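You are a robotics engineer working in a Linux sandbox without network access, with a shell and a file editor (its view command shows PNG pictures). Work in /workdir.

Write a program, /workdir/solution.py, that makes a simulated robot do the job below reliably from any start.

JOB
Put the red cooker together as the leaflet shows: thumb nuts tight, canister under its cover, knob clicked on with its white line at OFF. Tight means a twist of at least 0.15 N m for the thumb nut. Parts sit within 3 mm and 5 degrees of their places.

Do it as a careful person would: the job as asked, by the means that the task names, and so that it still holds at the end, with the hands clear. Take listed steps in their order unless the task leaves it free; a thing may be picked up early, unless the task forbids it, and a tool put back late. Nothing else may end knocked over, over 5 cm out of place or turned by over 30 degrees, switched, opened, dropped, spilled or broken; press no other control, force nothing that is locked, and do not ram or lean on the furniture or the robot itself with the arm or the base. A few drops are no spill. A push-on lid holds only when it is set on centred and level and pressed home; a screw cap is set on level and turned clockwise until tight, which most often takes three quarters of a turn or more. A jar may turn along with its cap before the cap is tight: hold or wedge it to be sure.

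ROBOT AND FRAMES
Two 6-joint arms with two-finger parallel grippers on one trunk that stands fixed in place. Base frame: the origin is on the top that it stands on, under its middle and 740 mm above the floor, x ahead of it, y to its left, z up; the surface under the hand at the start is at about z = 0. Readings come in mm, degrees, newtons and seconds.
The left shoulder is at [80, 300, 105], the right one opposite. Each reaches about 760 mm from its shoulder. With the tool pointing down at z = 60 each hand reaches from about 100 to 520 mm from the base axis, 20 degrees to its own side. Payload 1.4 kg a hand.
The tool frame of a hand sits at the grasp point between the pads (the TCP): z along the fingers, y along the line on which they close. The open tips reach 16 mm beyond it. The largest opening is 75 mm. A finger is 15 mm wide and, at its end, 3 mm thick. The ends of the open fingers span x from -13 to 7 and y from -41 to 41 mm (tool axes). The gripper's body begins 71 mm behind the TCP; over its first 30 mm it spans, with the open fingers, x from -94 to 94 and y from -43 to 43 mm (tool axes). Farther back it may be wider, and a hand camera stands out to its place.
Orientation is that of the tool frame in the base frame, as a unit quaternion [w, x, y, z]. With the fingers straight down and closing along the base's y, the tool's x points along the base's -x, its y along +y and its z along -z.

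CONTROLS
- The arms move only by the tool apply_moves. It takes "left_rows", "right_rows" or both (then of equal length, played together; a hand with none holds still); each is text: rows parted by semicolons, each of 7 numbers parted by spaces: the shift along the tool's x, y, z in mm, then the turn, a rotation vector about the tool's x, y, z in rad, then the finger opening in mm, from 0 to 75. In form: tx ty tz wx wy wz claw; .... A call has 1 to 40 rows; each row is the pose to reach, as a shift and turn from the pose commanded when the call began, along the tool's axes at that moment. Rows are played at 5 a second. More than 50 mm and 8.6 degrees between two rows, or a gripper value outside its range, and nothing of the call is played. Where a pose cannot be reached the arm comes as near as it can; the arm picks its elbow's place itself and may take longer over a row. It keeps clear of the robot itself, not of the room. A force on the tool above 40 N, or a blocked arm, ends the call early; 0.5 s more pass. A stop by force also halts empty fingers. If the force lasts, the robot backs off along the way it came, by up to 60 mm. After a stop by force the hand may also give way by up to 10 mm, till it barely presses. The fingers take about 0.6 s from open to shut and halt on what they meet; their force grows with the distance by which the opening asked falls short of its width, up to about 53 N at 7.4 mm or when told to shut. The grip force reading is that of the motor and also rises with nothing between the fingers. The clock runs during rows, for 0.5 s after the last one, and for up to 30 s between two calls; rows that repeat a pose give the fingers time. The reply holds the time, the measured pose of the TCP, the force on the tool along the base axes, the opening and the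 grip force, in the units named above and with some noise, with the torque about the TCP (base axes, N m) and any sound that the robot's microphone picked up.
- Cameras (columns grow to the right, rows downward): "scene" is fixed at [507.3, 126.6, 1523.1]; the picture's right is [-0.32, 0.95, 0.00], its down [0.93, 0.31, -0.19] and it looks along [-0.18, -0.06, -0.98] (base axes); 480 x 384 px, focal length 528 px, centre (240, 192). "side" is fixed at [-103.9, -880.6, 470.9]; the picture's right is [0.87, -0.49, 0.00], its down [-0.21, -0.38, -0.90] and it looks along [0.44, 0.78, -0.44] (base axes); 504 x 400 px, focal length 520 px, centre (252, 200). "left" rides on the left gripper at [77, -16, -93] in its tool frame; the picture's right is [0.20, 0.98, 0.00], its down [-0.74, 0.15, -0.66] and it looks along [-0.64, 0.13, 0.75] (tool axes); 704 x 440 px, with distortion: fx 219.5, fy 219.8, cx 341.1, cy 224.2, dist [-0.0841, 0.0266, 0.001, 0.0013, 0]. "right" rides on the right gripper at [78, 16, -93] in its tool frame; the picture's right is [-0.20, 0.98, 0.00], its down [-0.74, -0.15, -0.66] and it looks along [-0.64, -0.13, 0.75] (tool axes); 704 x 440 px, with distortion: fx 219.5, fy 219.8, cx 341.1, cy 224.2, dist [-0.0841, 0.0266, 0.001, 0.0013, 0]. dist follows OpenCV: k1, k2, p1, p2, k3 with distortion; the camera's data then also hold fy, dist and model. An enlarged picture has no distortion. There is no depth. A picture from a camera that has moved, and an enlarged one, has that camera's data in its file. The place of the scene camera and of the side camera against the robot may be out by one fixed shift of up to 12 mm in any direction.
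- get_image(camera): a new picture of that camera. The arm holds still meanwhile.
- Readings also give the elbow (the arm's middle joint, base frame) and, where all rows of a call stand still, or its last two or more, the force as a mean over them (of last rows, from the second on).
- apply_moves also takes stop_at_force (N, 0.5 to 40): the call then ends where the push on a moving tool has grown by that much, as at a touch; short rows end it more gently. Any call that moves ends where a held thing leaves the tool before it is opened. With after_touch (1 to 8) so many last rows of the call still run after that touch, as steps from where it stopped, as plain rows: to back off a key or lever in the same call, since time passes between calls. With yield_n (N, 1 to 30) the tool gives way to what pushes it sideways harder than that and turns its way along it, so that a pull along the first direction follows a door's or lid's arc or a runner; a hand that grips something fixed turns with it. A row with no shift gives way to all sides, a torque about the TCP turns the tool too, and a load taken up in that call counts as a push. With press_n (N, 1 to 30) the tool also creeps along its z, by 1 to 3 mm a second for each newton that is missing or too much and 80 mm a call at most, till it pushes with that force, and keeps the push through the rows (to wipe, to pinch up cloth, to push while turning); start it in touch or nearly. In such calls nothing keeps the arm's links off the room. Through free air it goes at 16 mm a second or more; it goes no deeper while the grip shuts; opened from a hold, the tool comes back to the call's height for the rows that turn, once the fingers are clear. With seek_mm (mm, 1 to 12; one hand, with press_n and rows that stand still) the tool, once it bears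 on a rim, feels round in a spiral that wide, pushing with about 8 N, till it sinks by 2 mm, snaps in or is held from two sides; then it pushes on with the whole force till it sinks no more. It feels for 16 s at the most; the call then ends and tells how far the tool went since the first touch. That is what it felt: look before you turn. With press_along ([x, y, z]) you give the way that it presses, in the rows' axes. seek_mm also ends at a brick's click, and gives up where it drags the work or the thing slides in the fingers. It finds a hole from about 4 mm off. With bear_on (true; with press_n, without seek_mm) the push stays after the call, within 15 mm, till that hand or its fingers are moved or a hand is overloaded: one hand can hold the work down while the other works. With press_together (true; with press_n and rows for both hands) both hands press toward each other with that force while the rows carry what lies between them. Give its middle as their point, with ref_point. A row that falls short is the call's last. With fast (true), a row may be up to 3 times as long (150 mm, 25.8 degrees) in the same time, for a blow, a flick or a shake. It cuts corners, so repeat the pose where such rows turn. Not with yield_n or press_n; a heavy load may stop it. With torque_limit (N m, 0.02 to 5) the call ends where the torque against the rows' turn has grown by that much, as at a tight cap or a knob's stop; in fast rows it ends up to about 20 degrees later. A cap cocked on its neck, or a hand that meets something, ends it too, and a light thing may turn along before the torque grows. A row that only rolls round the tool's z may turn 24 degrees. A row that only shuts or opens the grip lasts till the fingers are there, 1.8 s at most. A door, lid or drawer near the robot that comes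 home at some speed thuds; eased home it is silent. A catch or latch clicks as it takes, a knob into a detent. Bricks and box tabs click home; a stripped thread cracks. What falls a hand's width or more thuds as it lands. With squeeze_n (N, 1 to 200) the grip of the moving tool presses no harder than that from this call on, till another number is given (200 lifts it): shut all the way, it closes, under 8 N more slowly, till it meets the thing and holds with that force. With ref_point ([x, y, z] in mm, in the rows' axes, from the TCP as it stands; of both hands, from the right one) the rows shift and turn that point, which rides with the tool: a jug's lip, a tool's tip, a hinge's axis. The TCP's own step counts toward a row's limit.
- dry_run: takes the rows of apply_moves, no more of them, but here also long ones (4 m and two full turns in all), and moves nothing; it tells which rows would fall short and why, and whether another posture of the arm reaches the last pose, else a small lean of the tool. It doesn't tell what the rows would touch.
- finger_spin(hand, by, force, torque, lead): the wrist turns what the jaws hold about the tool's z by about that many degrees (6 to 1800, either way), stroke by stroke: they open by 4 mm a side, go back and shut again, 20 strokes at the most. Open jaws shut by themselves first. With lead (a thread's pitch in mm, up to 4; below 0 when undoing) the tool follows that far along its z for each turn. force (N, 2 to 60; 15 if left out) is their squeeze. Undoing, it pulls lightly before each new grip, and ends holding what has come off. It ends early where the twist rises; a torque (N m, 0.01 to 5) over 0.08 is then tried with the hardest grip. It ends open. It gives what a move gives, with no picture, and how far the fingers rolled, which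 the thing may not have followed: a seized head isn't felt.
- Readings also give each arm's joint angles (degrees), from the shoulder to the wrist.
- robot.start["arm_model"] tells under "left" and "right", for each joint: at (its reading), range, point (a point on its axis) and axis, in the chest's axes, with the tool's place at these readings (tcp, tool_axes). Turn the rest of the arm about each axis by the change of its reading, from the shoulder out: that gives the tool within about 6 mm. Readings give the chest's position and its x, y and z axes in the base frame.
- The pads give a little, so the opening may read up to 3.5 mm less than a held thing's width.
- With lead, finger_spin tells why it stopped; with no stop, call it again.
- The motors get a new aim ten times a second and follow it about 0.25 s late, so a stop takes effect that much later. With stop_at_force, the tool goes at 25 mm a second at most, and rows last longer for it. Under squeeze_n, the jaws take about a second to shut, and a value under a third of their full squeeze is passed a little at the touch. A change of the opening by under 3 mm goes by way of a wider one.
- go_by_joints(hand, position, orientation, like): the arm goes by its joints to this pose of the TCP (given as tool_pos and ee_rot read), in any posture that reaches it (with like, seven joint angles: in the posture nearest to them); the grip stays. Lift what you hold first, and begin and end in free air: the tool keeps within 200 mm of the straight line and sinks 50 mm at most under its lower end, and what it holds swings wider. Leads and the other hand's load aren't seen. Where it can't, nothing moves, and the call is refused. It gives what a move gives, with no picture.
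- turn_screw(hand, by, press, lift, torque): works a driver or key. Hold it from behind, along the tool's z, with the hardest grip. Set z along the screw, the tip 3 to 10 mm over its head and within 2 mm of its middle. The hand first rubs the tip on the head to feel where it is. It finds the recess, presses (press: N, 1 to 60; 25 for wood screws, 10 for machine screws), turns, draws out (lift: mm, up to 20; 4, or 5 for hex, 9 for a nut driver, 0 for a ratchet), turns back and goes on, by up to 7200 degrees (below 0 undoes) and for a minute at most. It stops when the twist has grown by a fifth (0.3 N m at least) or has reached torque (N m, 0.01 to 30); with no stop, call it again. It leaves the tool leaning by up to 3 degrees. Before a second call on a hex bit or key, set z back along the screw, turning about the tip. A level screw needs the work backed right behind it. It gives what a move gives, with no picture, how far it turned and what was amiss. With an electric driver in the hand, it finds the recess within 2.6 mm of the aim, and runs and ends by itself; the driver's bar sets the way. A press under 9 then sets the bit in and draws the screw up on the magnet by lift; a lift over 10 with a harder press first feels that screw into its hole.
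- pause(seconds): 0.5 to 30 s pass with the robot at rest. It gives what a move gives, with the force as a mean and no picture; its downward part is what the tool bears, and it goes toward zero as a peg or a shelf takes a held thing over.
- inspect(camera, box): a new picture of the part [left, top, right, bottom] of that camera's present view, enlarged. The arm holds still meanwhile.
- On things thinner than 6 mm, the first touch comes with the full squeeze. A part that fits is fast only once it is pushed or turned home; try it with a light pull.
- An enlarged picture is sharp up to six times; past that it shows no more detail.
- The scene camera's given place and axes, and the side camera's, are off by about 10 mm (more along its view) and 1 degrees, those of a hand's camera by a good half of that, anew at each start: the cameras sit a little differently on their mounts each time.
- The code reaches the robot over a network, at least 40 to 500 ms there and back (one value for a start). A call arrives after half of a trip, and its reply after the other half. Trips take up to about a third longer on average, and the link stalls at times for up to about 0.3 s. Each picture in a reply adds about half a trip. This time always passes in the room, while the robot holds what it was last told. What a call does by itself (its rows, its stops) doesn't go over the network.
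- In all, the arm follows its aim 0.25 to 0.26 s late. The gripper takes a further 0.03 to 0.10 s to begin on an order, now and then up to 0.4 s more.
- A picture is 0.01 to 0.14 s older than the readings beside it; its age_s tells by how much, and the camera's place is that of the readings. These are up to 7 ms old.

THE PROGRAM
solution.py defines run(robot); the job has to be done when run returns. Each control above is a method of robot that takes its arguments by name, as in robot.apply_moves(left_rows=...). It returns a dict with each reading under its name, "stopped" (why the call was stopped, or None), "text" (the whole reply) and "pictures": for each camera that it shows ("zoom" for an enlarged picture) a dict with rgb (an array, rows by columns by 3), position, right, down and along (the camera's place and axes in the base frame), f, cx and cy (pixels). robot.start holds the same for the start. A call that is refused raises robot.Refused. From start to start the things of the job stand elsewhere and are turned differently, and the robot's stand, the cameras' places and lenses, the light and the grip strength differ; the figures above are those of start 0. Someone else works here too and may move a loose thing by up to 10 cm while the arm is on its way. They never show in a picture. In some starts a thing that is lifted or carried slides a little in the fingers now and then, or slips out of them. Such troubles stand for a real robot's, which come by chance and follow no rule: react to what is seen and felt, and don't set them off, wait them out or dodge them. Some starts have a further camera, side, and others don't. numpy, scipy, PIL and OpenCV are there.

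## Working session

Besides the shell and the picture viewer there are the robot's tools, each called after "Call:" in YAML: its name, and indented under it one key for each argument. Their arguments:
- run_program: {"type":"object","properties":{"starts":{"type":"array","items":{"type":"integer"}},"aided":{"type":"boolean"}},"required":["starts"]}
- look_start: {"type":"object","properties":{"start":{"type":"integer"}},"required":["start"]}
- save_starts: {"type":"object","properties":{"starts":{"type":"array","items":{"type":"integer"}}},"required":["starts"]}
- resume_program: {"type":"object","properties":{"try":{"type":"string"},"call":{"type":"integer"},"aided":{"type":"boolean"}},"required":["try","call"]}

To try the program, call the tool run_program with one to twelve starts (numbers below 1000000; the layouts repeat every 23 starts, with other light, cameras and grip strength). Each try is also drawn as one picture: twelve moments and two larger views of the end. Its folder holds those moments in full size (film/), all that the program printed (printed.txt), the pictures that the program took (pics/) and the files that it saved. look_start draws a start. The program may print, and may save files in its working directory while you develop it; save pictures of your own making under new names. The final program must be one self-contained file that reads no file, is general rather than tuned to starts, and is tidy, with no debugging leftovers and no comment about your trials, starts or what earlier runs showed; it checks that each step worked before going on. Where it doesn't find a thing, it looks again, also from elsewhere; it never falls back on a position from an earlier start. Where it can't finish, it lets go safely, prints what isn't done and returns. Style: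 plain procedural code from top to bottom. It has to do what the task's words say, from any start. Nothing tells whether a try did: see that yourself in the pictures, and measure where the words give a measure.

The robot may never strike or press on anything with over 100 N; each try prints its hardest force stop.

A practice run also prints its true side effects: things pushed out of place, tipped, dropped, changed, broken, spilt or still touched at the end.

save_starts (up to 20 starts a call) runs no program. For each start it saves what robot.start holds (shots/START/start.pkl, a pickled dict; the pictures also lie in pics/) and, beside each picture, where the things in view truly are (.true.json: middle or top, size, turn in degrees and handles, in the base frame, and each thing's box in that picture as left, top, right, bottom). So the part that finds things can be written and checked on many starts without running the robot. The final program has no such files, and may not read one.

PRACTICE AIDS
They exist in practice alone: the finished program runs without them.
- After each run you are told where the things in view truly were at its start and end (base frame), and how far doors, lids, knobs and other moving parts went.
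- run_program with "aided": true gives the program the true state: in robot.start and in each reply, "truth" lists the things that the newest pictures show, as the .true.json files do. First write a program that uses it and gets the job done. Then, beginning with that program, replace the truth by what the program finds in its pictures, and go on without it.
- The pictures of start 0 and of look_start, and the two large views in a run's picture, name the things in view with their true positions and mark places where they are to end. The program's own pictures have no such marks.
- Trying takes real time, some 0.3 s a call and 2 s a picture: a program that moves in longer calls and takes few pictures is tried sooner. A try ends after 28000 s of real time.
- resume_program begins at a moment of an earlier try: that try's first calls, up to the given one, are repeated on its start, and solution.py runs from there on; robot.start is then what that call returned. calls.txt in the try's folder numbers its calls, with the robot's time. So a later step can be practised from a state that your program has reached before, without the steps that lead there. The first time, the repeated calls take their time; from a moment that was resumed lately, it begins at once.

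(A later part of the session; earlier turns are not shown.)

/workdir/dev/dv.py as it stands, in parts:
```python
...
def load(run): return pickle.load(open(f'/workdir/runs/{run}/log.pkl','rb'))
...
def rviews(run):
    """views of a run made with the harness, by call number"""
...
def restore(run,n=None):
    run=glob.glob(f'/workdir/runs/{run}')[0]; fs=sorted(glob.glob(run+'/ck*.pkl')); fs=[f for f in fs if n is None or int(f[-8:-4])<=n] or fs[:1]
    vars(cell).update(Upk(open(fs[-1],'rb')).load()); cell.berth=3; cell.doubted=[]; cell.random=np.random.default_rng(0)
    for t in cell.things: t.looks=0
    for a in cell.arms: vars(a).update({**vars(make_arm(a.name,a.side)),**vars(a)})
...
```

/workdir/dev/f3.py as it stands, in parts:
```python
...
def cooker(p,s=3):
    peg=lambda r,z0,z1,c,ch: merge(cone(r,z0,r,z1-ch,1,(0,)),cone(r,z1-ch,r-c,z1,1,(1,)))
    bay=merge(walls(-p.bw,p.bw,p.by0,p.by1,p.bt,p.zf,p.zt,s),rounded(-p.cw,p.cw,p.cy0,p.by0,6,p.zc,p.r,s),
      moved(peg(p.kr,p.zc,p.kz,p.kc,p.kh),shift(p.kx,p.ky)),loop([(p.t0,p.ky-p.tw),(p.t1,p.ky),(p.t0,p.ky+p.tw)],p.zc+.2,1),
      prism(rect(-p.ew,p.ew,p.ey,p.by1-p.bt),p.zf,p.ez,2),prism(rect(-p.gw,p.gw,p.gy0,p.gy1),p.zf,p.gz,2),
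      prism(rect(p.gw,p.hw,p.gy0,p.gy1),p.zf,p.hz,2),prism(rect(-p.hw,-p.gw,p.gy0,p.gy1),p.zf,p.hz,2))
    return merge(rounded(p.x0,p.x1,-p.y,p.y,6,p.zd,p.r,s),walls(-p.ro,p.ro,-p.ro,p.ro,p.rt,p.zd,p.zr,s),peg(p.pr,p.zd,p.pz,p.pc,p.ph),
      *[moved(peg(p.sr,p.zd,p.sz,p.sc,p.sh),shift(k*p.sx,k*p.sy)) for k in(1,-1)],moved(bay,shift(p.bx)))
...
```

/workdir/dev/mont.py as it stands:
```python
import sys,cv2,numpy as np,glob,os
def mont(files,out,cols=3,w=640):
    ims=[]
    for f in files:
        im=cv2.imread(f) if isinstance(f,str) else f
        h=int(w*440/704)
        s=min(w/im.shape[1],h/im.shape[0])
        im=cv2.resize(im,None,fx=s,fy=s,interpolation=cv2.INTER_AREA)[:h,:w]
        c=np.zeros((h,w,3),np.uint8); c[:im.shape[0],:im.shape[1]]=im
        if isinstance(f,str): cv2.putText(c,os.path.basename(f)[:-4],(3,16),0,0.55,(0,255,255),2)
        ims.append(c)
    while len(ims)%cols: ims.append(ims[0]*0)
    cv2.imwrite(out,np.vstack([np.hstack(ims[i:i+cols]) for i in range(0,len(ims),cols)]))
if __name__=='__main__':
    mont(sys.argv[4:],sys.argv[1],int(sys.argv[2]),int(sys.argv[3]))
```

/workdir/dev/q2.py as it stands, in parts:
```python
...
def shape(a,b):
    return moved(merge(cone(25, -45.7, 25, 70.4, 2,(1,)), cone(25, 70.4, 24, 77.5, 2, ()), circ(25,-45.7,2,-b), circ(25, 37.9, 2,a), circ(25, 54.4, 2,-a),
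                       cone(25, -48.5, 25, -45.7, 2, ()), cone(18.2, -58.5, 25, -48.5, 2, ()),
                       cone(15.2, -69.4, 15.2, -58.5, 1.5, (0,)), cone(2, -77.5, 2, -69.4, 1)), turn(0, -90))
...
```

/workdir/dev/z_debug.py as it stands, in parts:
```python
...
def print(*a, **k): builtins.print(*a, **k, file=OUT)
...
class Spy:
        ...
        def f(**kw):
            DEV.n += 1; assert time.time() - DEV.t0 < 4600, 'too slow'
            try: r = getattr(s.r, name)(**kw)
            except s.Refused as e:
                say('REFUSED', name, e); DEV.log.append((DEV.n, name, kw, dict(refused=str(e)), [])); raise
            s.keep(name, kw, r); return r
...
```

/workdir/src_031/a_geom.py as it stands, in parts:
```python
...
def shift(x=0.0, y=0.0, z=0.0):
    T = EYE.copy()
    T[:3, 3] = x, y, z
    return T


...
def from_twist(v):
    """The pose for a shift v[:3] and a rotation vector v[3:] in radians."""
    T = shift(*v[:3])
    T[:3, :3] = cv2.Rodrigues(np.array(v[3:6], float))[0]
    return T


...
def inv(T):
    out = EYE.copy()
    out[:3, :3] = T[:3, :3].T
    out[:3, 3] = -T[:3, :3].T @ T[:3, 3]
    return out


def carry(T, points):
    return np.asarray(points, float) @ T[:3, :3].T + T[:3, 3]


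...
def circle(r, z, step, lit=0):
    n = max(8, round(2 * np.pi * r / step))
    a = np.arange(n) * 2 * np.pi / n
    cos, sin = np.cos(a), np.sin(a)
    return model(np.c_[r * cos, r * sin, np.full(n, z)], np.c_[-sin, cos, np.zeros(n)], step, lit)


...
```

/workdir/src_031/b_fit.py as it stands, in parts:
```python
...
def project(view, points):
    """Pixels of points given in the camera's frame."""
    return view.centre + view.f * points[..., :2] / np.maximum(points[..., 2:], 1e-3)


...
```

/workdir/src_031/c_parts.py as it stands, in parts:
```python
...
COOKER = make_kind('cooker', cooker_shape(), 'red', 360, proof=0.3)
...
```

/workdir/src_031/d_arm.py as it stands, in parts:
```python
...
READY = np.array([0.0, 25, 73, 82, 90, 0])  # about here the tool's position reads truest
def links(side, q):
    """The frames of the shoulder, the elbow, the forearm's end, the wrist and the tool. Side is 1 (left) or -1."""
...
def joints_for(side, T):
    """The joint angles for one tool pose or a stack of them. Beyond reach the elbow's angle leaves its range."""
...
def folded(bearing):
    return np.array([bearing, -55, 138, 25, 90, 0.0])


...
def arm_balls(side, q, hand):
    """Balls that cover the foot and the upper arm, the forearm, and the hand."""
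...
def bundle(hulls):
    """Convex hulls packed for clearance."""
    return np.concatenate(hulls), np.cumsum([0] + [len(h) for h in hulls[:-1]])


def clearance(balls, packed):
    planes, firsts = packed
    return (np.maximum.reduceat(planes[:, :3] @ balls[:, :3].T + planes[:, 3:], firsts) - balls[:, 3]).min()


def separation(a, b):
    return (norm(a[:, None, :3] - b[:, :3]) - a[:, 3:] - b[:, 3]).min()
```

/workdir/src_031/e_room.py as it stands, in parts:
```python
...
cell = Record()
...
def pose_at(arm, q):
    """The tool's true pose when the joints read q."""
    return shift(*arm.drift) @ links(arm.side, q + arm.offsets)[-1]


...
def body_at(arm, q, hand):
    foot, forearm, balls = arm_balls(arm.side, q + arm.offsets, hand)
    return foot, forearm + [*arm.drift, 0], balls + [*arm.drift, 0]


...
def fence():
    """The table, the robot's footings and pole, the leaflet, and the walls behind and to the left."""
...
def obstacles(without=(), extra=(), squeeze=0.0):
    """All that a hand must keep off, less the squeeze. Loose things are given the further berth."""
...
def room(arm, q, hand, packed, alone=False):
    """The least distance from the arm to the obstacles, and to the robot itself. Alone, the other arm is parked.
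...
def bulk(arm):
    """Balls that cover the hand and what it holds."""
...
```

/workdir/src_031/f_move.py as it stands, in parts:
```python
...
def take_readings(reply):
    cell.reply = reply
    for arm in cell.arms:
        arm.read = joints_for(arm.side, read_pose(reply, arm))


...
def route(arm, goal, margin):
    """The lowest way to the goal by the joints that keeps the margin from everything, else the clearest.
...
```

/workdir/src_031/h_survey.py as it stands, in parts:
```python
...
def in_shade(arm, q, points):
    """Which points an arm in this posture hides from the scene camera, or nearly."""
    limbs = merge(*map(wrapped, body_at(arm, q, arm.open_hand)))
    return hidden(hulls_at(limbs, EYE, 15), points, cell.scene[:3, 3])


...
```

View /workdir/tmp/a.png

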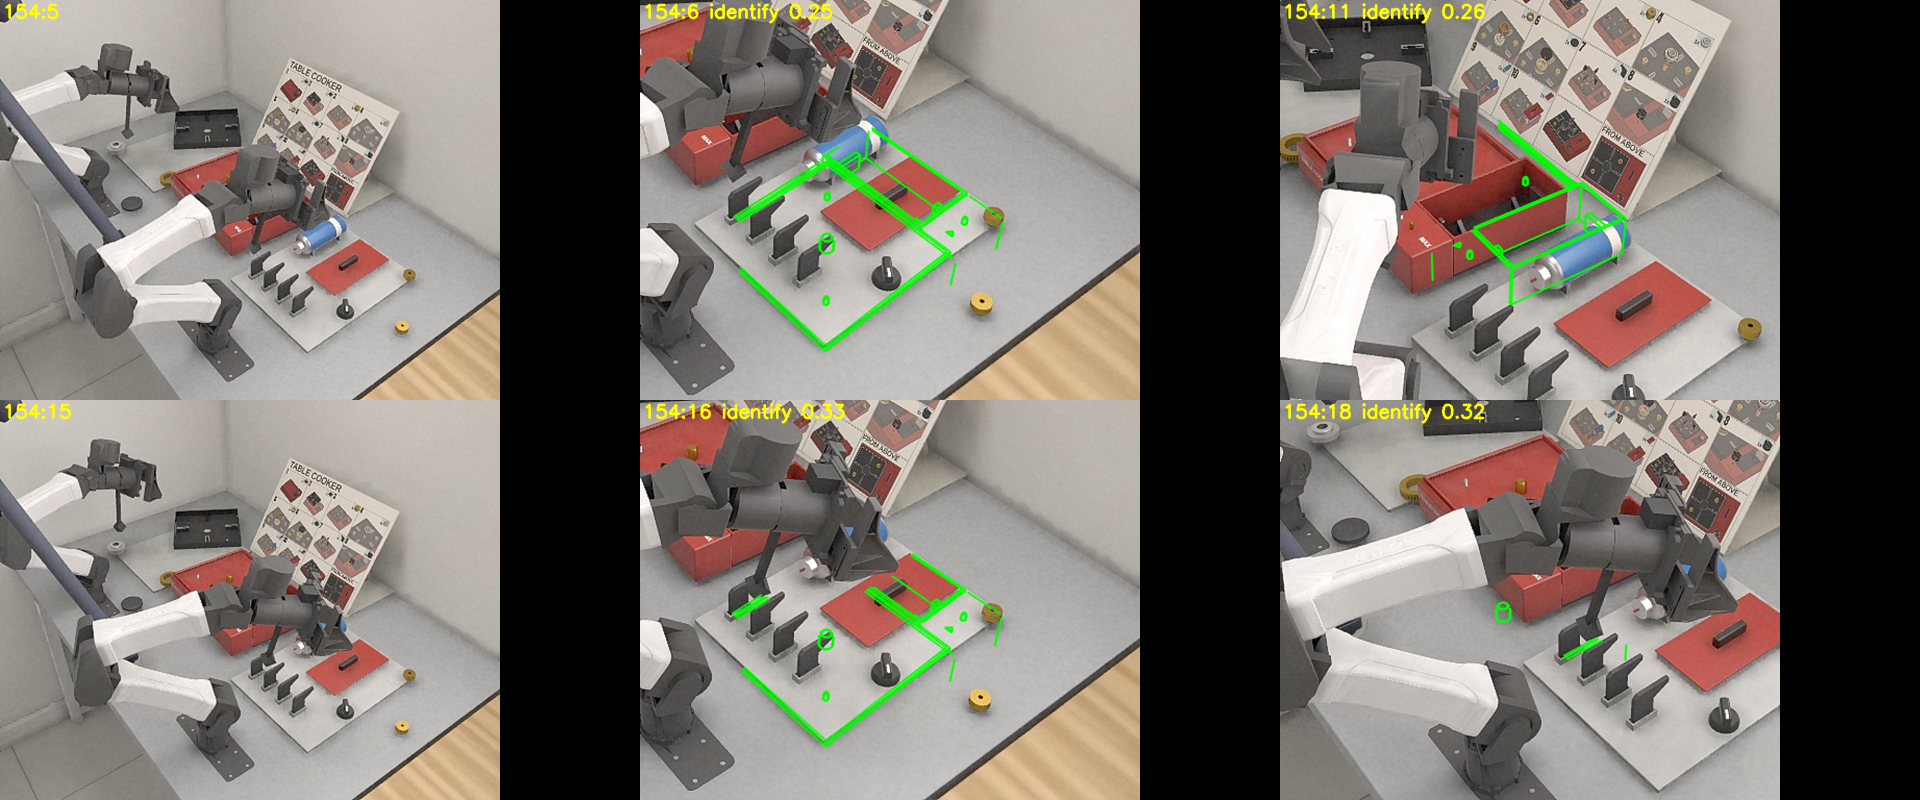

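```bash
cd /workdir/dev && cat dv.py; ls ../shots | tr '\n' ' '; cat > p50.py <<'EOF'
from dv import *
import json,os
rows={}
for d in sorted(glob.glob('/workdir/shots/*'))+sorted(glob.glob('/workdir/runs/0*')):
    js=glob.glob(d+'/pics/000_scene.json')
    if not js: continue
    n=int(d.split('/')[-1].split('start')[-1].split('_')[0])
    rows[n]=json.load(open(js[0]))
print(list(rows[0].keys()))
for n in sorted(rows,key=lambda n:(n%23,n)):
    print(n%23,n,np.round(rows[n]['position']).astype(int),end=' | ')
EOF
python3 p50.py
```

```text
import pickle,glob,sys,os
os.environ.setdefault('OPENBLAS_NUM_THREADS','1')
for _f in sorted(glob.glob('/workdir/src/[a-y]_*.py')): exec(compile(open(_f).read(),_f,'exec'))
from mont import mont
np.set_printoptions(precision=2,suppress=True,linewidth=200)
def draw(view,m,T,blockers=(),im=None,col=(0,255,0),s=2):
    if im is None: im=cv2.resize((255*(view.rgb[...,::-1]/255.)**0.7).astype(np.uint8),None,fx=s,fy=s,interpolation=cv2.INTER_CUBIC)
    e=visible_edges(view,m,T,blockers)
    for p in e.pixels: cv2.circle(im,tuple(np.round(((p+.5)*s-.5)*4).astype(int).tolist()),5,col,-1,cv2.LINE_AA,2)
    return im
def load(run): return pickle.load(open(f'/workdir/runs/{run}/log.pkl','rb'))
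def truth_pose(L,name,k=0):
    t=[t for t in L[0][2]['truth'] if t['name']==name][k]
    return shift(*t['centre'][:2],t['centre'][2]-t['size'][2]/2 if name!='red cooker' else 0)@turn(2,t['yaw'])
def zooms(L):
    out=[];last=None
    for i,(n,k,r) in enumerate(L):
        if 'left_tool_pos' in r: last=r
        if n=='inspect':
            v=make_view(r['pictures']['zoom']); v.cam=k['camera']; v.r=last; v.i=i; v.box=k['box']; out.append(v)
    return out
def toolpose(r,h):
    q=r[h+'_ee_rot']; T=shift(*r[h+'_tool_pos']); T[:3,:3]=Rotation.from_quat([*q[1:],q[0]]).as_matrix(); return T
def ortho(view,T,x0,x1,y0,y1,z,s=4,grid=10):
    X,Y=np.meshgrid(np.arange(x0,x1,1/s),np.arange(y1,y0,-1/s))
    px=project(view,carry(T,np.stack([X,Y,X*0+z],-1))).astype(np.float32)
    im=cv2.remap((255*(view.rgb[...,::-1]/255.)**0.7).astype(np.uint8),px,None,cv2.INTER_CUBIC); o=im.copy()
    for x in range(int(np.ceil(x0/grid))*grid,int(x1),grid):
        u=int((x-x0)*s); cv2.line(o,(u,0),(u,9999),(255,255,0),1)
    for y in range(int(np.ceil(y0/grid))*grid,int(y1),grid):
        v=int((y1-y)*s); cv2.line(o,(0,v),(9999,v),(255,255,0),1)
    im=cv2.addWeighted(im,.75,o,.25,0)
    for x in range(int(np.ceil(x0/grid/2))*grid*2,int(x1),grid*2): cv2.putText(im,str(x),(int((x-x0)*s)-8,12),0,.4,(0,255,255),1)
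    for y in range(int(np.ceil(y0/grid/2))*grid*2,int(y1),grid*2): cv2.putText(im,str(y),(0,int((y1-y)*s)+4),0,.4,(0,255,255),1)
    return im

def rviews(run):
    """views of a run made with the harness, by call number"""
    run=glob.glob(f'/workdir/runs/{run}')[0]; L=pickle.load(open(run+'/log.pkl','rb'))
    Z=sorted(glob.glob(run+'/pics/*zoom.png'),key=lambda s:int(s.split('/')[-1].split('_')[0])); C=[e[0] for e in L if e[1]=='inspect' and 'refused' not in e[3]]; Z=dict(zip(C,Z[-len(C):]))
    out={}; last=None
    for e in L:
        if 'left_tool_pos' in e[3]: last=e[3]
        if e[1]=='inspect' and e[0] in Z:
            v=make_view(dict(e[3]['pictures']['zoom'],rgb=cv2.imread(Z[e[0]])[...,::-1])); v.cam=e[2]['camera']; v.r=last; v.state=e[4]; v.n=e[0]; v.given=v.T; v.who=[x[2] for x in L if x[0]==e[0] and x[1]=='fit']; out[e[0]]=v
    return L,out
class Upk(pickle.Unpickler):
    def persistent_load(self,i): return next((k for k in globals().values() if isinstance(k,Record) and getattr(k,'name',0)==i and hasattr(k,'paint')),None)
def restore(run,n=None):
    run=glob.glob(f'/workdir/runs/{run}')[0]; fs=sorted(glob.glob(run+'/ck*.pkl')); fs=[f for f in fs if n is None or int(f[-8:-4])<=n] or fs[:1]
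    vars(cell).update(Upk(open(fs[-1],'rb')).load()); cell.berth=3; cell.doubted=[]; cell.random=np.random.default_rng(0)
    for t in cell.things: t.looks=0
    for a in cell.arms: vars(a).update({**vars(make_arm(a.name,a.side)),**vars(a)})
def dress(v):
    arm=v.arm=next((a for a in cell.arms if a.name==v.cam),None); v.screens=[]; cell.reply=v.r
    if arm:
        arm.read=v.read=joints_for(arm.side,v.given@inv(arm.given_mount)); v.screens=hulls_at(finger_hulls(finger_gap(arm)),inv(arm.mount))
    v.T=eye_of(arm); return v
def tw(T): return to_twist(T)*[1,1,1,57.3,57.3,57.3]

def mosaic(run):
    """the 25 scene tiles of a run as one view (cached)"""
    run=os.path.basename(glob.glob(f'/workdir/runs/{run}')[0]); f=f'/workdir/tmp/mos_{run}.pkl'
    if os.path.exists(f): return pickle.load(open(f,'rb'))
    L=pickle.load(open(f'/workdir/runs/{run}/log.pkl','rb')); lens=L[0][3]['pictures']['scene']
    Z=sorted(glob.glob(f'/workdir/runs/{run}/pics/*zoom.png'),key=lambda s:int(s.split('/')[-1].split('_')[0]))
    im=np.zeros((1843,2304,3),np.uint8)
    I=[e for e in L if e[1]=='inspect']; k0=[e[2]['box'] for e in I].index([0,0,100,80])
    for z,e in list(zip(Z,I))[k0:k0+25]:
        p=e[3]['pictures']['zoom']; s=4.8*lens['f']/p['f']
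        M=np.array([[s,0,lens['cx']*4.8-.5-s*(p['cx']-.5)],[0,s,lens['cy']*4.8-.5-s*(p['cy']-.5)]])
        cv2.warpAffine(cv2.imread(z)[...,::-1].copy(),M,(2304,1843),im,cv2.INTER_NEAREST,cv2.BORDER_TRANSPARENT)
    out=dict(lens,rgb=im,f=4.8*lens['f'],cx=4.8*lens['cx'],cy=4.8*lens['cy']),L[0][3],[e[3] for e in L if e[0]<I[k0][0] and 'left_tool_pos' in e[3]][-1]
    pickle.dump(out,open(f,'wb')); return out
0 1 10 11 12 13 14 15 16 17 18 19 2 20 21 22 3 4 5 6 7 8 9 ['position', 'right', 'down', 'along', 'f', 'cx', 'cy', 'age_s']
0 0 [ 507  127 1523] | 0 23 [-192    6 1484] | 0 46 [ -62 -109 1513] | 0 115 [-141  -90 1494] | 1 1 [-193  -56 1456] | 1 47 [  50  155 1188] | 1 116 [ -36   71 1157] | 2 2 [-218  -40 1479] | 2 25 [ 388   12 1545] | 2 48 [  22   98 1182] | 2 94 [  25 -151 1170] | 3 3 [ 471   55 1192] | 3 72 [ 471  222 1170] | 3 141 [ 439   58 1198] | 4 4 [-151   85 1161] | 4 73 [ -91   72 1184] | 4 142 [  21  171 1217] | 5 5 [ 416 -170 1551] | 5 28 [ -306 -1078  1454] | 5 51 [ 412  -72 1209] | 5 97 [ 365  -34 1217] | 6 6 [ 393  191 1222] | 6 75 [ 461 -920 1204] | 6 144 [  31  267 1196] | 7 7 [-100   89 1554] | 7 30 [ -22  135 1216] | 7 53 [-178  123 1169] | 7 122 [ -13  143 1218] | 8 8 [  59  317 1094] | 8 54 [ 449  121 1151] | 8 100 [  33  304 1090] | 9 9 [ 254 -144 1177] | 9 32 [ 222 -152 1173] | 9 55 [  86 -181 1146] | 10 10 [-153  281 1462] | 10 79 [ -68  187 1500] | 10 148 [  29   86 1168] | 11 11 [ 525   59 1116] | 11 80 [  -1   51 1110] | 11 126 [  40   55 1121] | 12 12 [  50  202 1154] | 12 58 [  39  198 1153] | 12 104 [ -44  296 1108] | 12 150 [ 222  205 1528] | 13 13 [   5  106 1208] | 13 82 [ -30  134 1198] | 13 151 [   4  146 1207] | 14 14 [ -61  -98 1228] | 14 37 [-316   44 1524] | 14 60 [-202  -52 1558] | 14 129 [  18   48 1249] | 15 15 [-196  530  968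] | 15 84 [ -22  353 1124] | 15 153 [  20  328 1144] | 16 16 [ 506   -3 1181] | 16 85 [ 620   81 1150] | 16 108 [ 611  190 1505] | 16 154 [-313 -930  928] | 17 17 [ 264  241 1173] | 17 63 [ -65  202 1111] | 17 109 [ -23  153 1134] | 17 155 [  43  138 1156] | 18 18 [   9  135 1183] | 18 87 [-192  133 1491] | 18 133 [ -84 -366  949] | 19 19 [ 128  486 1488] | 19 65 [  54  130 1173] | 19 111 [ 592  471 1454] | 19 157 [  17  154 1164] | 20 20 [  16  157 1222] | 20 89 [ 428  560 1516] | 20 135 [ 165  333 1224] | 21 21 [ -28  117 1180] | 21 67 [ 402  357 1170] | 21 136 [ 296  337 1189] | 22 22 [-171  -13 1155] | 22 91 [-138  -24 1166] | 22 160 [-180 -162 1500] | 
```

```bash
cd /workdir/dev && cat > p51.py <<'EOF'
from dv import *
restore('031_start150',90)
pts=carry(cell.cooker.T,COOKER.shape.points[::10])
for cam in ([-313,-930,928],[-306,-1078,1454],[461,-920,1204],[-84,-366,949],[-196,530,968],[0,-900,900],[300,-900,900],[-300,-600,900]):
    cell.scene=shift(*cam); print(cam)
    for arm in cell.arms:
        print('  ',arm.name,' '.join('%d:%.2f(%.0f)'%(b,in_shade(arm,folded(b),pts).mean(),min(room(arm,folded(b),bulk(arm),obstacles()))) for b in (-120,-100,-80,-60,-45,-25,0,20,40,60,80)),'ready %.2f'%in_shade(arm,READY,pts).mean())
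for s,n in ((136,84),(144,96),(153,97)):
    L=load('031_start%d'%s)
    for e in L:
        if n-12<=e[0]<=n+1 and 'right_joint angles' in e[3]: print(s,e[0],e[1],list(e[2])[:1],np.array(e[3]['right_joint angles']),e[3]['right_tool_pos'],np.array(e[3]['left_joint angles']))
EOF
python3 p51.py
```

```text
[-313, -930, 928]
   left -120:0.00(55) -100:0.00(39) -80:0.00(42) -60:0.00(42) -45:0.00(55) -25:0.00(55) 0:0.00(55) 20:0.00(55) 40:0.00(55) 60:0.00(55) 80:0.00(55) ready 0.00
   right -120:0.43(45) -100:0.55(47) -80:0.69(48) -60:0.95(38) -45:0.98(52) -25:1.00(54) 0:1.00(55) 20:0.93(55) 40:0.65(55) 60:0.60(55) 80:0.64(54) ready 0.81
[-306, -1078, 1454]
   left -120:0.00(55) -100:0.00(39) -80:0.00(42) -60:0.00(42) -45:0.00(55) -25:0.00(55) 0:0.00(55) 20:0.00(55) 40:0.00(55) 60:0.00(55) 80:0.00(55) ready 0.00
   right -120:0.22(45) -100:0.10(47) -80:0.09(48) -60:0.21(38) -45:0.25(52) -25:0.41(54) 0:0.60(55) 20:0.56(55) 40:0.42(55) 60:0.25(55) 80:0.15(54) ready 0.68
[461, -920, 1204]
   left -120:0.00(55) -100:0.00(39) -80:0.00(42) -60:0.00(42) -45:0.00(55) -25:0.00(55) 0:0.00(55) 20:0.00(55) 40:0.00(55) 60:0.00(55) 80:0.00(55) ready 0.00
   right -120:0.00(45) -100:0.00(47) -80:0.00(48) -60:0.00(38) -45:0.00(52) -25:0.00(54) 0:0.04(55) 20:0.08(55) 40:0.04(55) 60:0.00(55) 80:0.00(54) ready 0.71
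[-84, -366, 949]
   left -120:0.00(55) -100:0.00(39) -80:0.00(42) -60:0.00(42) -45:0.00(55) -25:0.00(55) 0:0.00(55) 20:0.00(55) 40:0.03(55) 60:0.05(55) 80:0.00(55) ready 0.00
   right -120:0.33(45) -100:0.03(47) -80:0.00(48) -60:0.00(38) -45:0.00(52) -25:0.00(54) 0:0.00(55) 20:0.39(55) 40:0.49(55) 60:0.40(55) 80:0.10(54) ready 0.00
[-196, 530, 968]
   left -120:0.50(55) -100:0.29(39) -80:0.19(42) -60:0.08(42) -45:0.12(55) -25:0.20(55) 0:0.27(55) 20:0.43(55) 40:0.73(55) 60:0.60(55) 80:0.44(55) ready 0.24
   right -120:0.00(45) -100:0.00(47) -80:0.00(48) -60:0.00(38) -45:0.00(52) -25:0.00(54) 0:0.00(55) 20:0.00(55) 40:0.00(55) 60:0.00(55) 80:0.00(54) ready 0.00
[0, -900, 900]
   left -120:0.00(55) -100:0.00(39) -80:0.00(42) -60:0.00(42) -45:0.00(55) -25:0.00(55) 0:0.00(55) 20:0.00(55) 40:0.00(55) 60:0.00(55) 80:0.00(55) ready 0.00
   right -120:0.12(45) -100:0.00(47) -80:0.00(48) -60:0.19(38) -45:0.40(52) -25:0.73(54) 0:0.81(55) 20:0.69(55) 40:0.34(55) 60:0.16(55) 80:0.00(54) ready 0.97
[300, -900, 900]
   left -120:0.00(55) -100:0.00(39) -80:0.00(42) -60:0.00(42) -45:0.00(55) -25:0.00(55) 0:0.00(55) 20:0.00(55) 40:0.00(55) 60:0.00(55) 80:0.00(55) ready 0.00
   right -120:0.00(45) -100:0.00(47) -80:0.00(48) -60:0.00(38) -45:0.00(52) -25:0.20(54) 0:0.36(55) 20:0.32(55) 40:0.13(55) 60:0.00(55) 80:0.00(54) ready 1.00
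[-300, -600, 900]
   left -120:0.00(55) -100:0.00(39) -80:0.00(42) -60:0.00(42) -45:0.00(55) -25:0.00(55) 0:0.00(55) 20:0.00(55) 40:0.00(55) 60:0.03(55) 80:0.00(55) ready 0.00
   right -120:0.69(45) -100:0.57(47) -80:0.74(48) -60:0.60(38) -45:0.64(52) -25:0.69(54) 0:0.69(55) 20:0.79(55) 40:0.75(55) 60:0.89(55) 80:0.78(54) ready 0.50
136 80 apply_moves ['left_rows'] [-44.2 -55.3   0.  138.4  25.   90.5  -0.2] [240.7, -478.1, 227.4] [51.8 22.2  0.  51.8 76.  89.8 -0.1]
136 81 apply_moves ['right_rows'] [ -9.5 -27.9   0.   31.1  51.2  88.7   0.7] [130.4, -307.6, 690.6] [51.8 22.2  0.  51.7 76.3 89.8 -0.1]
136 84 apply_moves ['right_rows'] [122.9 -10.8   0.   59.6  80.9  90.6 -98.5] [-67.1, -20.1, 422.3] [51.8 22.3  0.  51.7 76.3 89.8 -0.1]
136 85 pause ['seconds'] [122.9 -10.8   0.   59.7  80.9  90.7 -98.8] [-67.0, -20.1, 422.4] [51.8 22.3  0.  51.7 76.3 89.8 -0.1]
144 91 apply_moves ['left_rows'] [-44.5 -55.1   0.  137.8  25.8  90.6  -0.2] [238.6, -478.7, 229.2] [40.1 36.1  0.  30.8 50.6 90.3  0.6]
144 92 apply_moves ['right_rows'] [ -7.9 -27.6   0.   30.8  52.   89.5  -0.7] [133.4, -309.0, 687.7] [40.1 36.2  0.  30.7 50.8 90.3  0.6]
144 96 apply_moves ['right_rows'] [112.4 -11.9   0.   56.1  78.3  93.5  91.6] [-84.9, -36.6, 451.0] [40.1 36.2  0.  30.7 50.8 90.3  0.6]
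144 97 pause ['seconds'] [112.4 -11.9   0.   56.1  78.4  93.5  91.9] [-85.0, -36.6, 450.9] [40.1 36.2  0.  30.7 50.8 90.3  0.6]
153 89 apply_moves ['left_rows'] [-44.3 -55.5   0.  138.2  25.8  91.   -0.1] [238.2, -477.8, 227.0] [62.3 38.6  0.  35.6 51.9 89.8  0.3]
153 90 apply_moves ['right_rows'] [-63.  -23.8   0.   26.8  51.2  88.4   1. ] [104.2, -374.8, 699.1] [62.3 38.7  0.  35.5 52.  89.8  0.3]
153 93 pause ['seconds'] [-63.1 -24.6   0.   28.7  51.4  88.9   0.8] [104.6, -379.1, 693.6] [62.4 38.8  0.  35.2 52.1 89.8  0.3]
153 94 apply_moves ['left_rows'] [-63.1 -24.6   0.   28.7  51.4  88.9   0.8] [104.6, -379.1, 693.6] [62.4 38.8  0.  35.2 52.1 89.8  0.3]
153 95 apply_moves ['left_rows'] [-63.1 -24.6   0.   28.7  51.3  88.9   0.8] [104.5, -379.1, 693.6] [62.3 36.6  0.  32.7 51.  89.8  0.4]
153 96 apply_moves ['left_rows'] [-63.1 -24.6   0.   28.7  51.3  88.9   0.8] [104.4, -379.0, 693.7] [-45.4 -55.1   0.  138.1  25.6  89.7  -0.5]
153 97 apply_moves ['right_rows'] [ 115.2   -9.5    0.    67.    86.8   90.6 -116.1] [-33.3, -5.0, 363.8] [-45.3 -55.1   0.  138.1  25.6  89.8  -0.5]
153 98 pause ['seconds'] [ 115.2   -9.5    0.    67.1   86.8   90.6 -116.4] [-33.5, -4.9, 363.5] [-45.3 -55.1   0.  138.1  25.6  89.8  -0.5]
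```

```bash
cd /workdir/dev && cat > p52.py <<'EOF'
from dv import *
L=load('031_start142')
for e in L:
    if 806<=e[0]<=826 and 'right_joint angles' in e[3]: print(e[0],e[1],list(e[2])[:1],np.array(e[3]['right_joint angles']),np.array(e[3]['left_joint angles']),e[3]['left_tool_pos'],e[3]['right_force'],e[3]['left_force'])
restore('031_start142',807)
l,r=cell.arms
e=[e for e in L if e[0]==823 and e[1]=='apply_moves'][0]
p=[e for e in L if e[0]==821 and e[1]=='apply_moves'][0]
print(e[3]['text'][-400:])
take_readings(p[3]); aim=e[4][0][0]
T0=links(1,aim)[-1]
rb=body_at(r,r.read,r.open_hand)
for row in e[2]['left_rows'].split(';'):
    v=np.array(row.split(),float); q=joints_for(1,T0@from_twist(v))
    lb=body_at(l,q,l.open_hand)
    print(q.round(0),pose_at(l,q)[:3,3].round(0),np.array([[separation(a,b) for b in rb] for a in lb]).round(0).ravel())
print([clearance(b,bundle(fence()[1:])) for b in rb])
EOF
python3 p52.py; grep -l "leant" ../runs/0[23]*/dev.txt; grep -h "leant" ../runs/0[23]*/dev.txt | cut -c1-150
```

```text
806 apply_moves ['right_rows'] [ 58.8 -17.4   0.  130.8  62.9 100.2  57.2] [-44.1 -55.2   0.  138.4  24.4  90.8   0.9] [241.8, 478.7, 229.2] [-0.5, 0.8, -2.3] [-0.7, 0.3, -0.1]
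807 apply_moves ['right_rows'] [-44.6 -55.6   0.  138.1  25.6  91.5   0.9] [-44.1 -55.2   0.  138.4  24.4  90.8   0.9] [241.9, 478.7, 229.2] [0.0, 0.5, 2.3] [0.5, -0.1, 0.4]
808 apply_moves ['left_rows'] [-44.6 -55.6   0.  138.2  25.4  91.3   0.8] [78.  40.2  0.  57.2 79.6 99.6 77.3] [138.0, -137.6, 89.8] [0.2, 1.0, 1.5] [-1.6, 8.2, -2.7]
810 apply_moves ['left_rows'] [-44.6 -55.6   0.  138.2  25.4  91.3   0.8] [ 79.3  41.8   0.   58.5  77.1 103.1  78.9] [139.3, -143.2, 71.2] [0.2, 0.9, 1.3] [-0.3, 4.4, -0.5]
811 apply_moves ['left_rows'] [-44.6 -55.6   0.  138.2  25.4  91.3   0.8] [ 79.5  41.6   0.   59.5  76.6 103.9  79. ] [140.1, -141.8, 68.1] [0.1, 0.5, 0.7] [1.5, -1.6, -0.8]
812 apply_moves ['left_rows'] [-44.6 -55.6   0.  138.2  25.4  91.3   0.8] [ 79.4  41.5   0.   59.5  76.6 104.1  79.5] [140.8, -141.9, 69.2] [1.1, 1.5, 0.6] [0.9, -5.6, -0.6]
814 apply_moves ['left_rows'] [-44.6 -55.6   0.  138.3  25.4  91.3   0.8] [ 79.8  41.2   0.   61.8  74.8 104.5  79.9] [139.3, -140.8, 61.1] [0.1, 0.4, 1.0] [1.0, -4.6, -0.9]
815 apply_moves ['left_rows'] [-44.6 -55.6   0.  138.3  25.4  91.3   0.8] [ 79.8  41.2   0.   63.1  73.4 104.5  79.9] [139.2, -141.5, 55.3] [0.4, 1.1, 0.7] [0.6, -3.3, 2.0]
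816 apply_moves ['left_rows'] [-44.6 -55.6   0.  138.3  25.4  91.3   0.8] [ 79.8  41.2   0.   64.9  71.6 104.5  79.9] [138.9, -141.4, 47.6] [0.5, 0.6, 1.2] [0.9, -3.8, 1.4]
817 apply_moves ['left_rows'] [-44.6 -55.6   0.  138.3  25.4  91.3   0.8] [ 79.8  41.2   0.   65.3  71.1 104.5  79.9] [139.0, -141.4, 45.6] [-0.1, 0.7, 1.2] [0.2, 3.6, -0.4]
818 apply_moves ['left_rows'] [-44.6 -55.6   0.  138.3  25.4  91.3   0.8] [ 79.8  41.3   0.   65.5  70.8 104.5  79.9] [139.2, -142.1, 44.5] [0.4, 1.7, 0.1] [-0.4, 0.0, 2.0]
819 apply_moves ['left_rows'] [-44.6 -55.6   0.  138.3  25.4  91.3   0.8] [ 79.9  41.3   0.   65.7  70.4 104.5  79.9] [138.9, -142.3, 43.1] [0.4, 0.7, 0.5] [0.5, 0.0, 2.8]
820 apply_moves ['left_rows'] [-44.6 -55.6   0.  138.3  25.3  91.3   0.8] [ 79.9  41.3   0.   65.9  70.3 104.5  79.9] [138.5, -142.3, 42.7] [0.2, 0.2, 0.0] [0.6, 3.2, 2.8]
821 apply_moves ['left_rows'] [-44.6 -55.6   0.  138.3  25.3  91.3   0.8] [ 80.   41.    0.   60.7  75.3 104.5  80.1] [137.9, -143.7, 67.3] [0.3, 1.0, -0.1] [-0.5, 1.0, -4.8]
823 apply_moves ['left_rows'] [-44.5 -55.5   0.  138.3  25.3  91.2   0.8] [36.8 43.1  0.  42.6 81.9 96.4 34. ] [422.1, 21.9, 132.4] [0.7, 1.8, -0.7] [-8.2, 6.2, -6.6]
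824 pause ['seconds'] [-44.5 -55.5   0.  138.3  25.3  91.2   0.8] [36.8 43.1  0.  42.5 82.  96.4 34. ] [422.2, 22.0, 132.4] [1.5, 1.1, 0.3] [-7.0, 5.5, -5.2]
1.8, -0.7]
right_moment: [0.09, 0.05, -0.03]
right_finger_gap: 55.0
right_grasp_force: 0.1
right_joint angles: [-44.5, -55.5, 0.0, 138.3, 25.3, 91.2, 0.8]
right_elbow: [-80.9, -161.2, 255.1]
left joints allow a turn about the tool's z of: [160.0, -80.0]
the right forearm leant on something, up to 8 N
chest position: [-0.1, 0.0, 105.1]
chest axes: [[1.0, 0.0, 0.0], [0.0, 1.0, 0.0], [0.0, 0.0, 1.0]]
[ 80.  37.  62.  75. 104.  81.] [ 133. -143.   91.] [263. 255. 411.  98.  66.  92.  25. 104. 161.]
[ 80.  34.  63.  75. 103.  81.] [ 130. -141.  110.] [274. 265. 423. 111.  66.  97.  25.  90. 165.]
[ 80.  30.  65.  74. 102.  81.] [ 127. -137.  128.] [286. 276. 437. 124.  69. 106.  25.  76. 173.]
[ 80.  27.  67.  73. 102.  81.] [ 123. -134.  147.] [299. 287. 451. 136.  76. 118.  30.  64. 171.]
[ 80.  23.  68.  72. 101.  81.] [ 119. -129.  165.] [312. 300. 466. 149.  85. 133.  34.  55. 169.]
[ 80.  20.  70.  71. 100.  81.] [ 115. -123.  182.] [326. 312. 481. 160.  97. 150.  42.  50. 170.]
[80. 16. 72. 71. 99. 81.] [ 111. -117.  199.] [340. 325. 497. 172. 111. 169.  49.  50. 175.]
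[80. 12. 73. 70. 98. 81.] [ 107. -109.  216.] [353. 339. 513. 182. 126. 188.  57.  53. 182.]
[77. 13. 73. 70. 98. 78.] [ 127. -105.  218.] [354. 341. 513. 200. 142. 195.  74.  68. 185.]
[75. 13. 72. 70. 97. 75.] [ 147. -100.  219.] [356. 343. 513. 219. 159. 204.  91.  84. 191.]
[72. 13. 71. 71. 97. 71.] [167. -94. 221.] [358. 345. 514. 238. 177. 215. 109. 101. 199.]
[69. 13. 71. 71. 97. 68.] [186. -86. 223.] [360. 348. 514. 256. 196. 228. 127. 119. 209.]
[66. 13. 70. 71. 97. 65.] [205. -78. 225.] [362. 350. 515. 275. 215. 243. 145. 137. 221.]
[63. 13. 69. 72. 96. 62.] [223. -69. 227.] [364. 353. 517. 294. 233. 258. 164. 156. 234.]
[60. 13. 68. 72. 96. 59.] [241. -59. 229.] [367. 356. 518. 313. 253. 275. 182. 175. 249.]
[57. 13. 68. 72. 96. 56.] [259. -48. 231.] [370. 359. 520. 331. 272. 293. 201. 194. 265.]
[54. 13. 67. 72. 95. 53.] [276. -36. 233.] [373. 363. 522. 350. 292. 311. 220. 213. 281.]
[51. 14. 66. 73. 95. 49.] [293. -23. 235.] [375. 366. 524. 363. 313. 330. 239. 232. 297.]
[49. 14. 66. 73. 95. 46.] [309.  -9. 237.] [378. 370. 526. 374. 333. 349. 258. 251. 313.]
[46. 14. 65. 73. 95. 43.] [324.   5. 239.] [381. 373. 529. 383. 353. 369. 277. 271. 329.]
[43. 14. 64. 73. 94. 40.] [338.  20. 241.] [384. 377. 531. 391. 373. 389. 297. 291. 347.]
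[40. 14. 64. 74. 94. 37.] [352.  36. 243.] [387. 380. 534. 398. 380. 409. 316. 310. 365.]
[37. 14. 63. 74. 94. 34.] [365.  53. 245.] [390. 384. 537. 403. 386. 429. 335. 330. 383.]
[37. 18. 60. 75. 94. 34.] [375.  47. 232.] [387. 382. 527. 400. 383. 426. 337. 333. 380.]
[37. 22. 57. 77. 95. 34.] [384.  42. 218.] [385. 380. 517. 395. 380. 423. 339. 337. 379.]
[37. 27. 54. 78. 95. 34.] [393.  37. 203.] [383. 379. 507. 391. 377. 420. 341. 341. 378.]
[37. 31. 50. 79. 96. 34.] [401.  33. 187.] [381. 378. 499. 388. 375. 419. 343. 347. 378.]
[37. 35. 47. 81. 96. 34.] [408.  29. 170.] [380. 378. 491. 385. 374. 417. 343. 352. 379.]
[37. 39. 44. 82. 96. 34.] [414.  26. 153.] [379. 379. 485. 382. 374. 413. 339. 357. 381.]
[37. 44. 41. 83. 97. 34.] [420.  23. 134.] [379. 380. 479. 381. 374. 409. 335. 363. 382.]
[37. 44. 41. 83. 97. 34.] [420.  23. 134.] [379. 380. 479. 381. 374. 409. 335. 363. 382.]
[np.float64(-30.0), np.float64(69.28305710112136), np.float64(154.97264144425716)]
../runs/023_start37/dev.txt
../runs/031_start142/dev.txt
[475] !! apply_moves None right hand out of reach, approached as far as the arm can: row 30 (row 30: the arm would meet the other arm; short by 6.0 mm
[476] !! pause None the left upper arm leant on something, up to 10 N
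[477] !! apply_moves None the left upper arm leant on something, up to 9 N
[478] !! apply_moves None the left upper arm leant on something, up to 9 N
[823] !! apply_moves None the right forearm leant on something, up to 8 N
```

```bash
cd /workdir/dev && cat > p53.py <<'EOF'
from dv import *
restore('031_start150',90)
L,V=rviews('031_start154'); ims=[]
for n in (18,10,5):
    v=V[n]; take_readings(v.r)
    im=cv2.resize((255*(v.rgb[...,::-1]/255.)**0.7).astype(np.uint8),None,fx=2,fy=2,interpolation=cv2.INTER_CUBIC)
    for a in cell.arms:
        for balls in arm_balls(a.side,a.read,a.open_hand):
            s=carry(inv(v.T),balls[:,:3]); px=project(v,s)
            for p,r,z in zip(px,balls[:,3],s[:,2]):
                if r>14: cv2.circle(im,tuple((p*2).astype(int).tolist()),int(2*r*v.f/z),(0,255,0),1,cv2.LINE_AA)
    ims.append(im)
mont(ims[:2],'/workdir/tmp/a.png',2,960)
EOF
python3 p53.py; ls ../runs/031_start142/film; grep -n "^82[0-4]" ../runs/031_start142/calls.txt | cut -c1-100
```

```text
00_0s.png
01_42s.png
02_115s.png
03_206s.png
04_304s.png
05_419s.png
06_664s.png
07_912s.png
08_1192s.png
09_1394s.png
10_1633s.png
11_1884s.png
820:820 1759.4 s apply_moves
821:821 1761.5 s apply_moves
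822:822 1761.7 s inspect
823:823 1769.2 s apply_moves
824:824 1771.8 s pause
```

View /workdir/tmp/a.png

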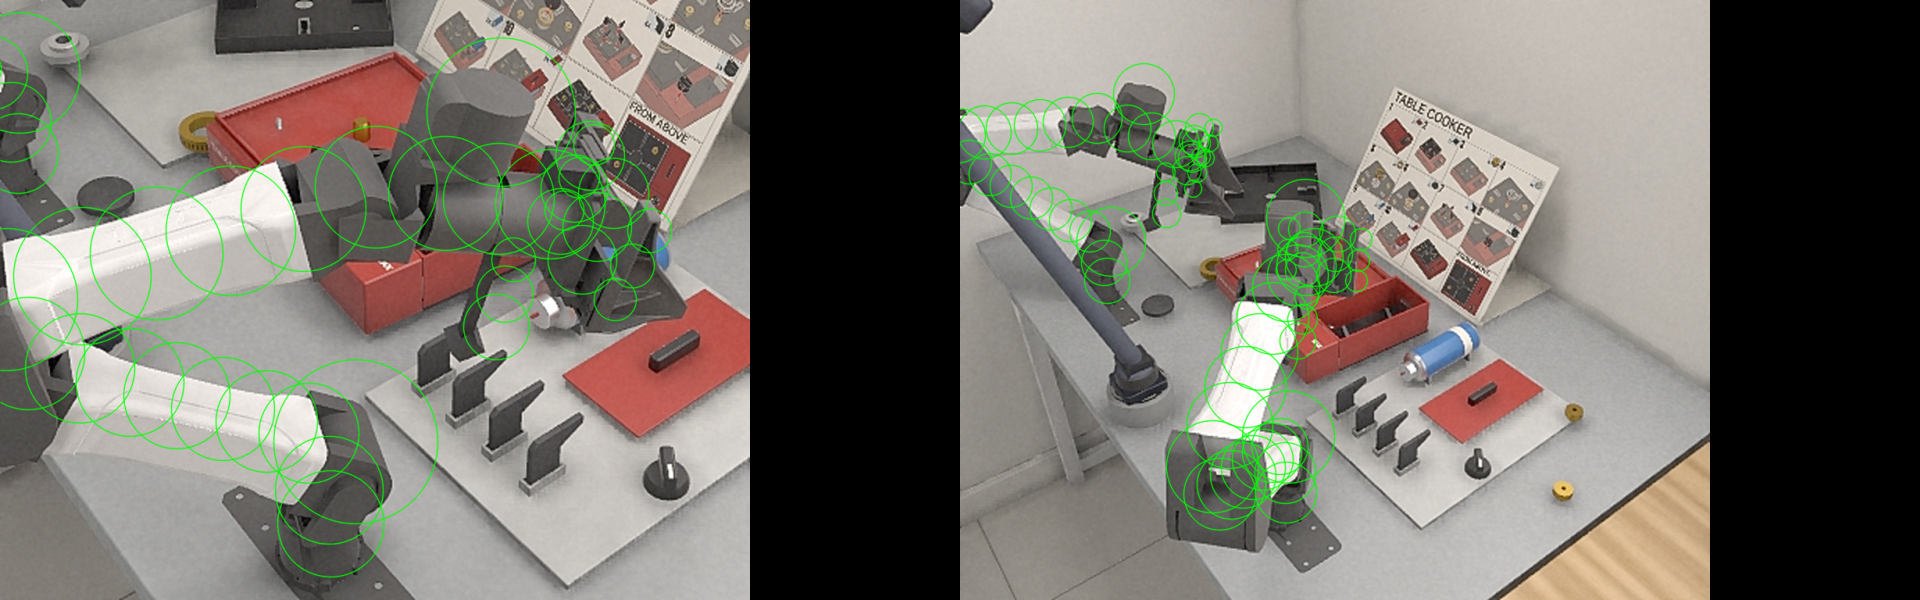

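```bash
cd /workdir/dev && cat > p54.py <<'EOF'
from dv import *
restore('031_start136',83)
l,r=cell.arms
print(r.read, room(r,r.read,bulk(r),obstacles()))
L=load('031_start136')
e=[e for e in L if e[0]==84 and e[1]=='apply_moves'][0]
T0=links(-1,e[4][1][0])[-1]
for row in e[2]['right_rows'].split(';')[::3]:
    v=np.array(row.split(),float); q=joints_for(-1,T0@from_twist(v))
    print(q.round(0),pose_at(r,q)[:3,3].round(0),np.round(room(r,q,bulk(r),obstacles())))
print(route(r,r.parked,20))
EOF
python3 p54.py
```

```text
[ 170.72    0.25   44.21  261.3    91.17 -179.44] (np.float64(182.5191454109692), np.float64(23.1533160990935))
[176.  -1.  44. 259.  90. 177.] [ 135. -309.  681.] [200.  20.]
[-171.   -4.   44.  255.   90.  167.] [ 172. -293.  658.] [226.  17.]
[-158.   -7.   44.  251.   90.  157.] [ 200. -262.  634.] [227.  16.]
[ 35. -22.  40.  62.  90. -33.] [ 228. -210.  613.] [230. 140.]
[ 48. -20.  43.  65.  90. -42.] [ 225. -159.  586.] [220. 100.]
[ 61. -19.  46.  68.  90. -52.] [ 204. -108.  559.] [194.  81.]
[ 74. -17.  49.  71.  90. -62.] [167. -62. 531.] [143.  74.]
[ 87. -15.  52.  74.  90. -72.] [114. -26. 503.] [94. 80.]
[100. -14.  54.  77.  90. -82.] [ 50.  -5. 475.] [57. 86.]
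[113. -12.  57.  80.  90. -91.] [-20.  -2. 446.] [  4. 104.]
[ 126.  -10.   60.   83.   91. -101.] [-91. -20. 417.] [-51. 146.]
[ 139.   -9.   63.   86.   91. -111.] [-157.  -57.  388.] [ -6. 180.]
[ 143.   -8.   66.   86.   91. -115.] [-174.  -72.  367.] [-31. 179.]
[ 128.  -10.   69.   83.   91. -106.] [-106.  -24.  362.] [-34. 153.]
([array([ 170.72,   -7.37,   64.6 ,  163.15,   90.59, -179.44]), array([-45. , -35. , 111.5,  45. ,  90. ,   0. ]), array([-45., -55., 138.,  25.,  90.,   0.])], np.float64(4.774003866631226))
```

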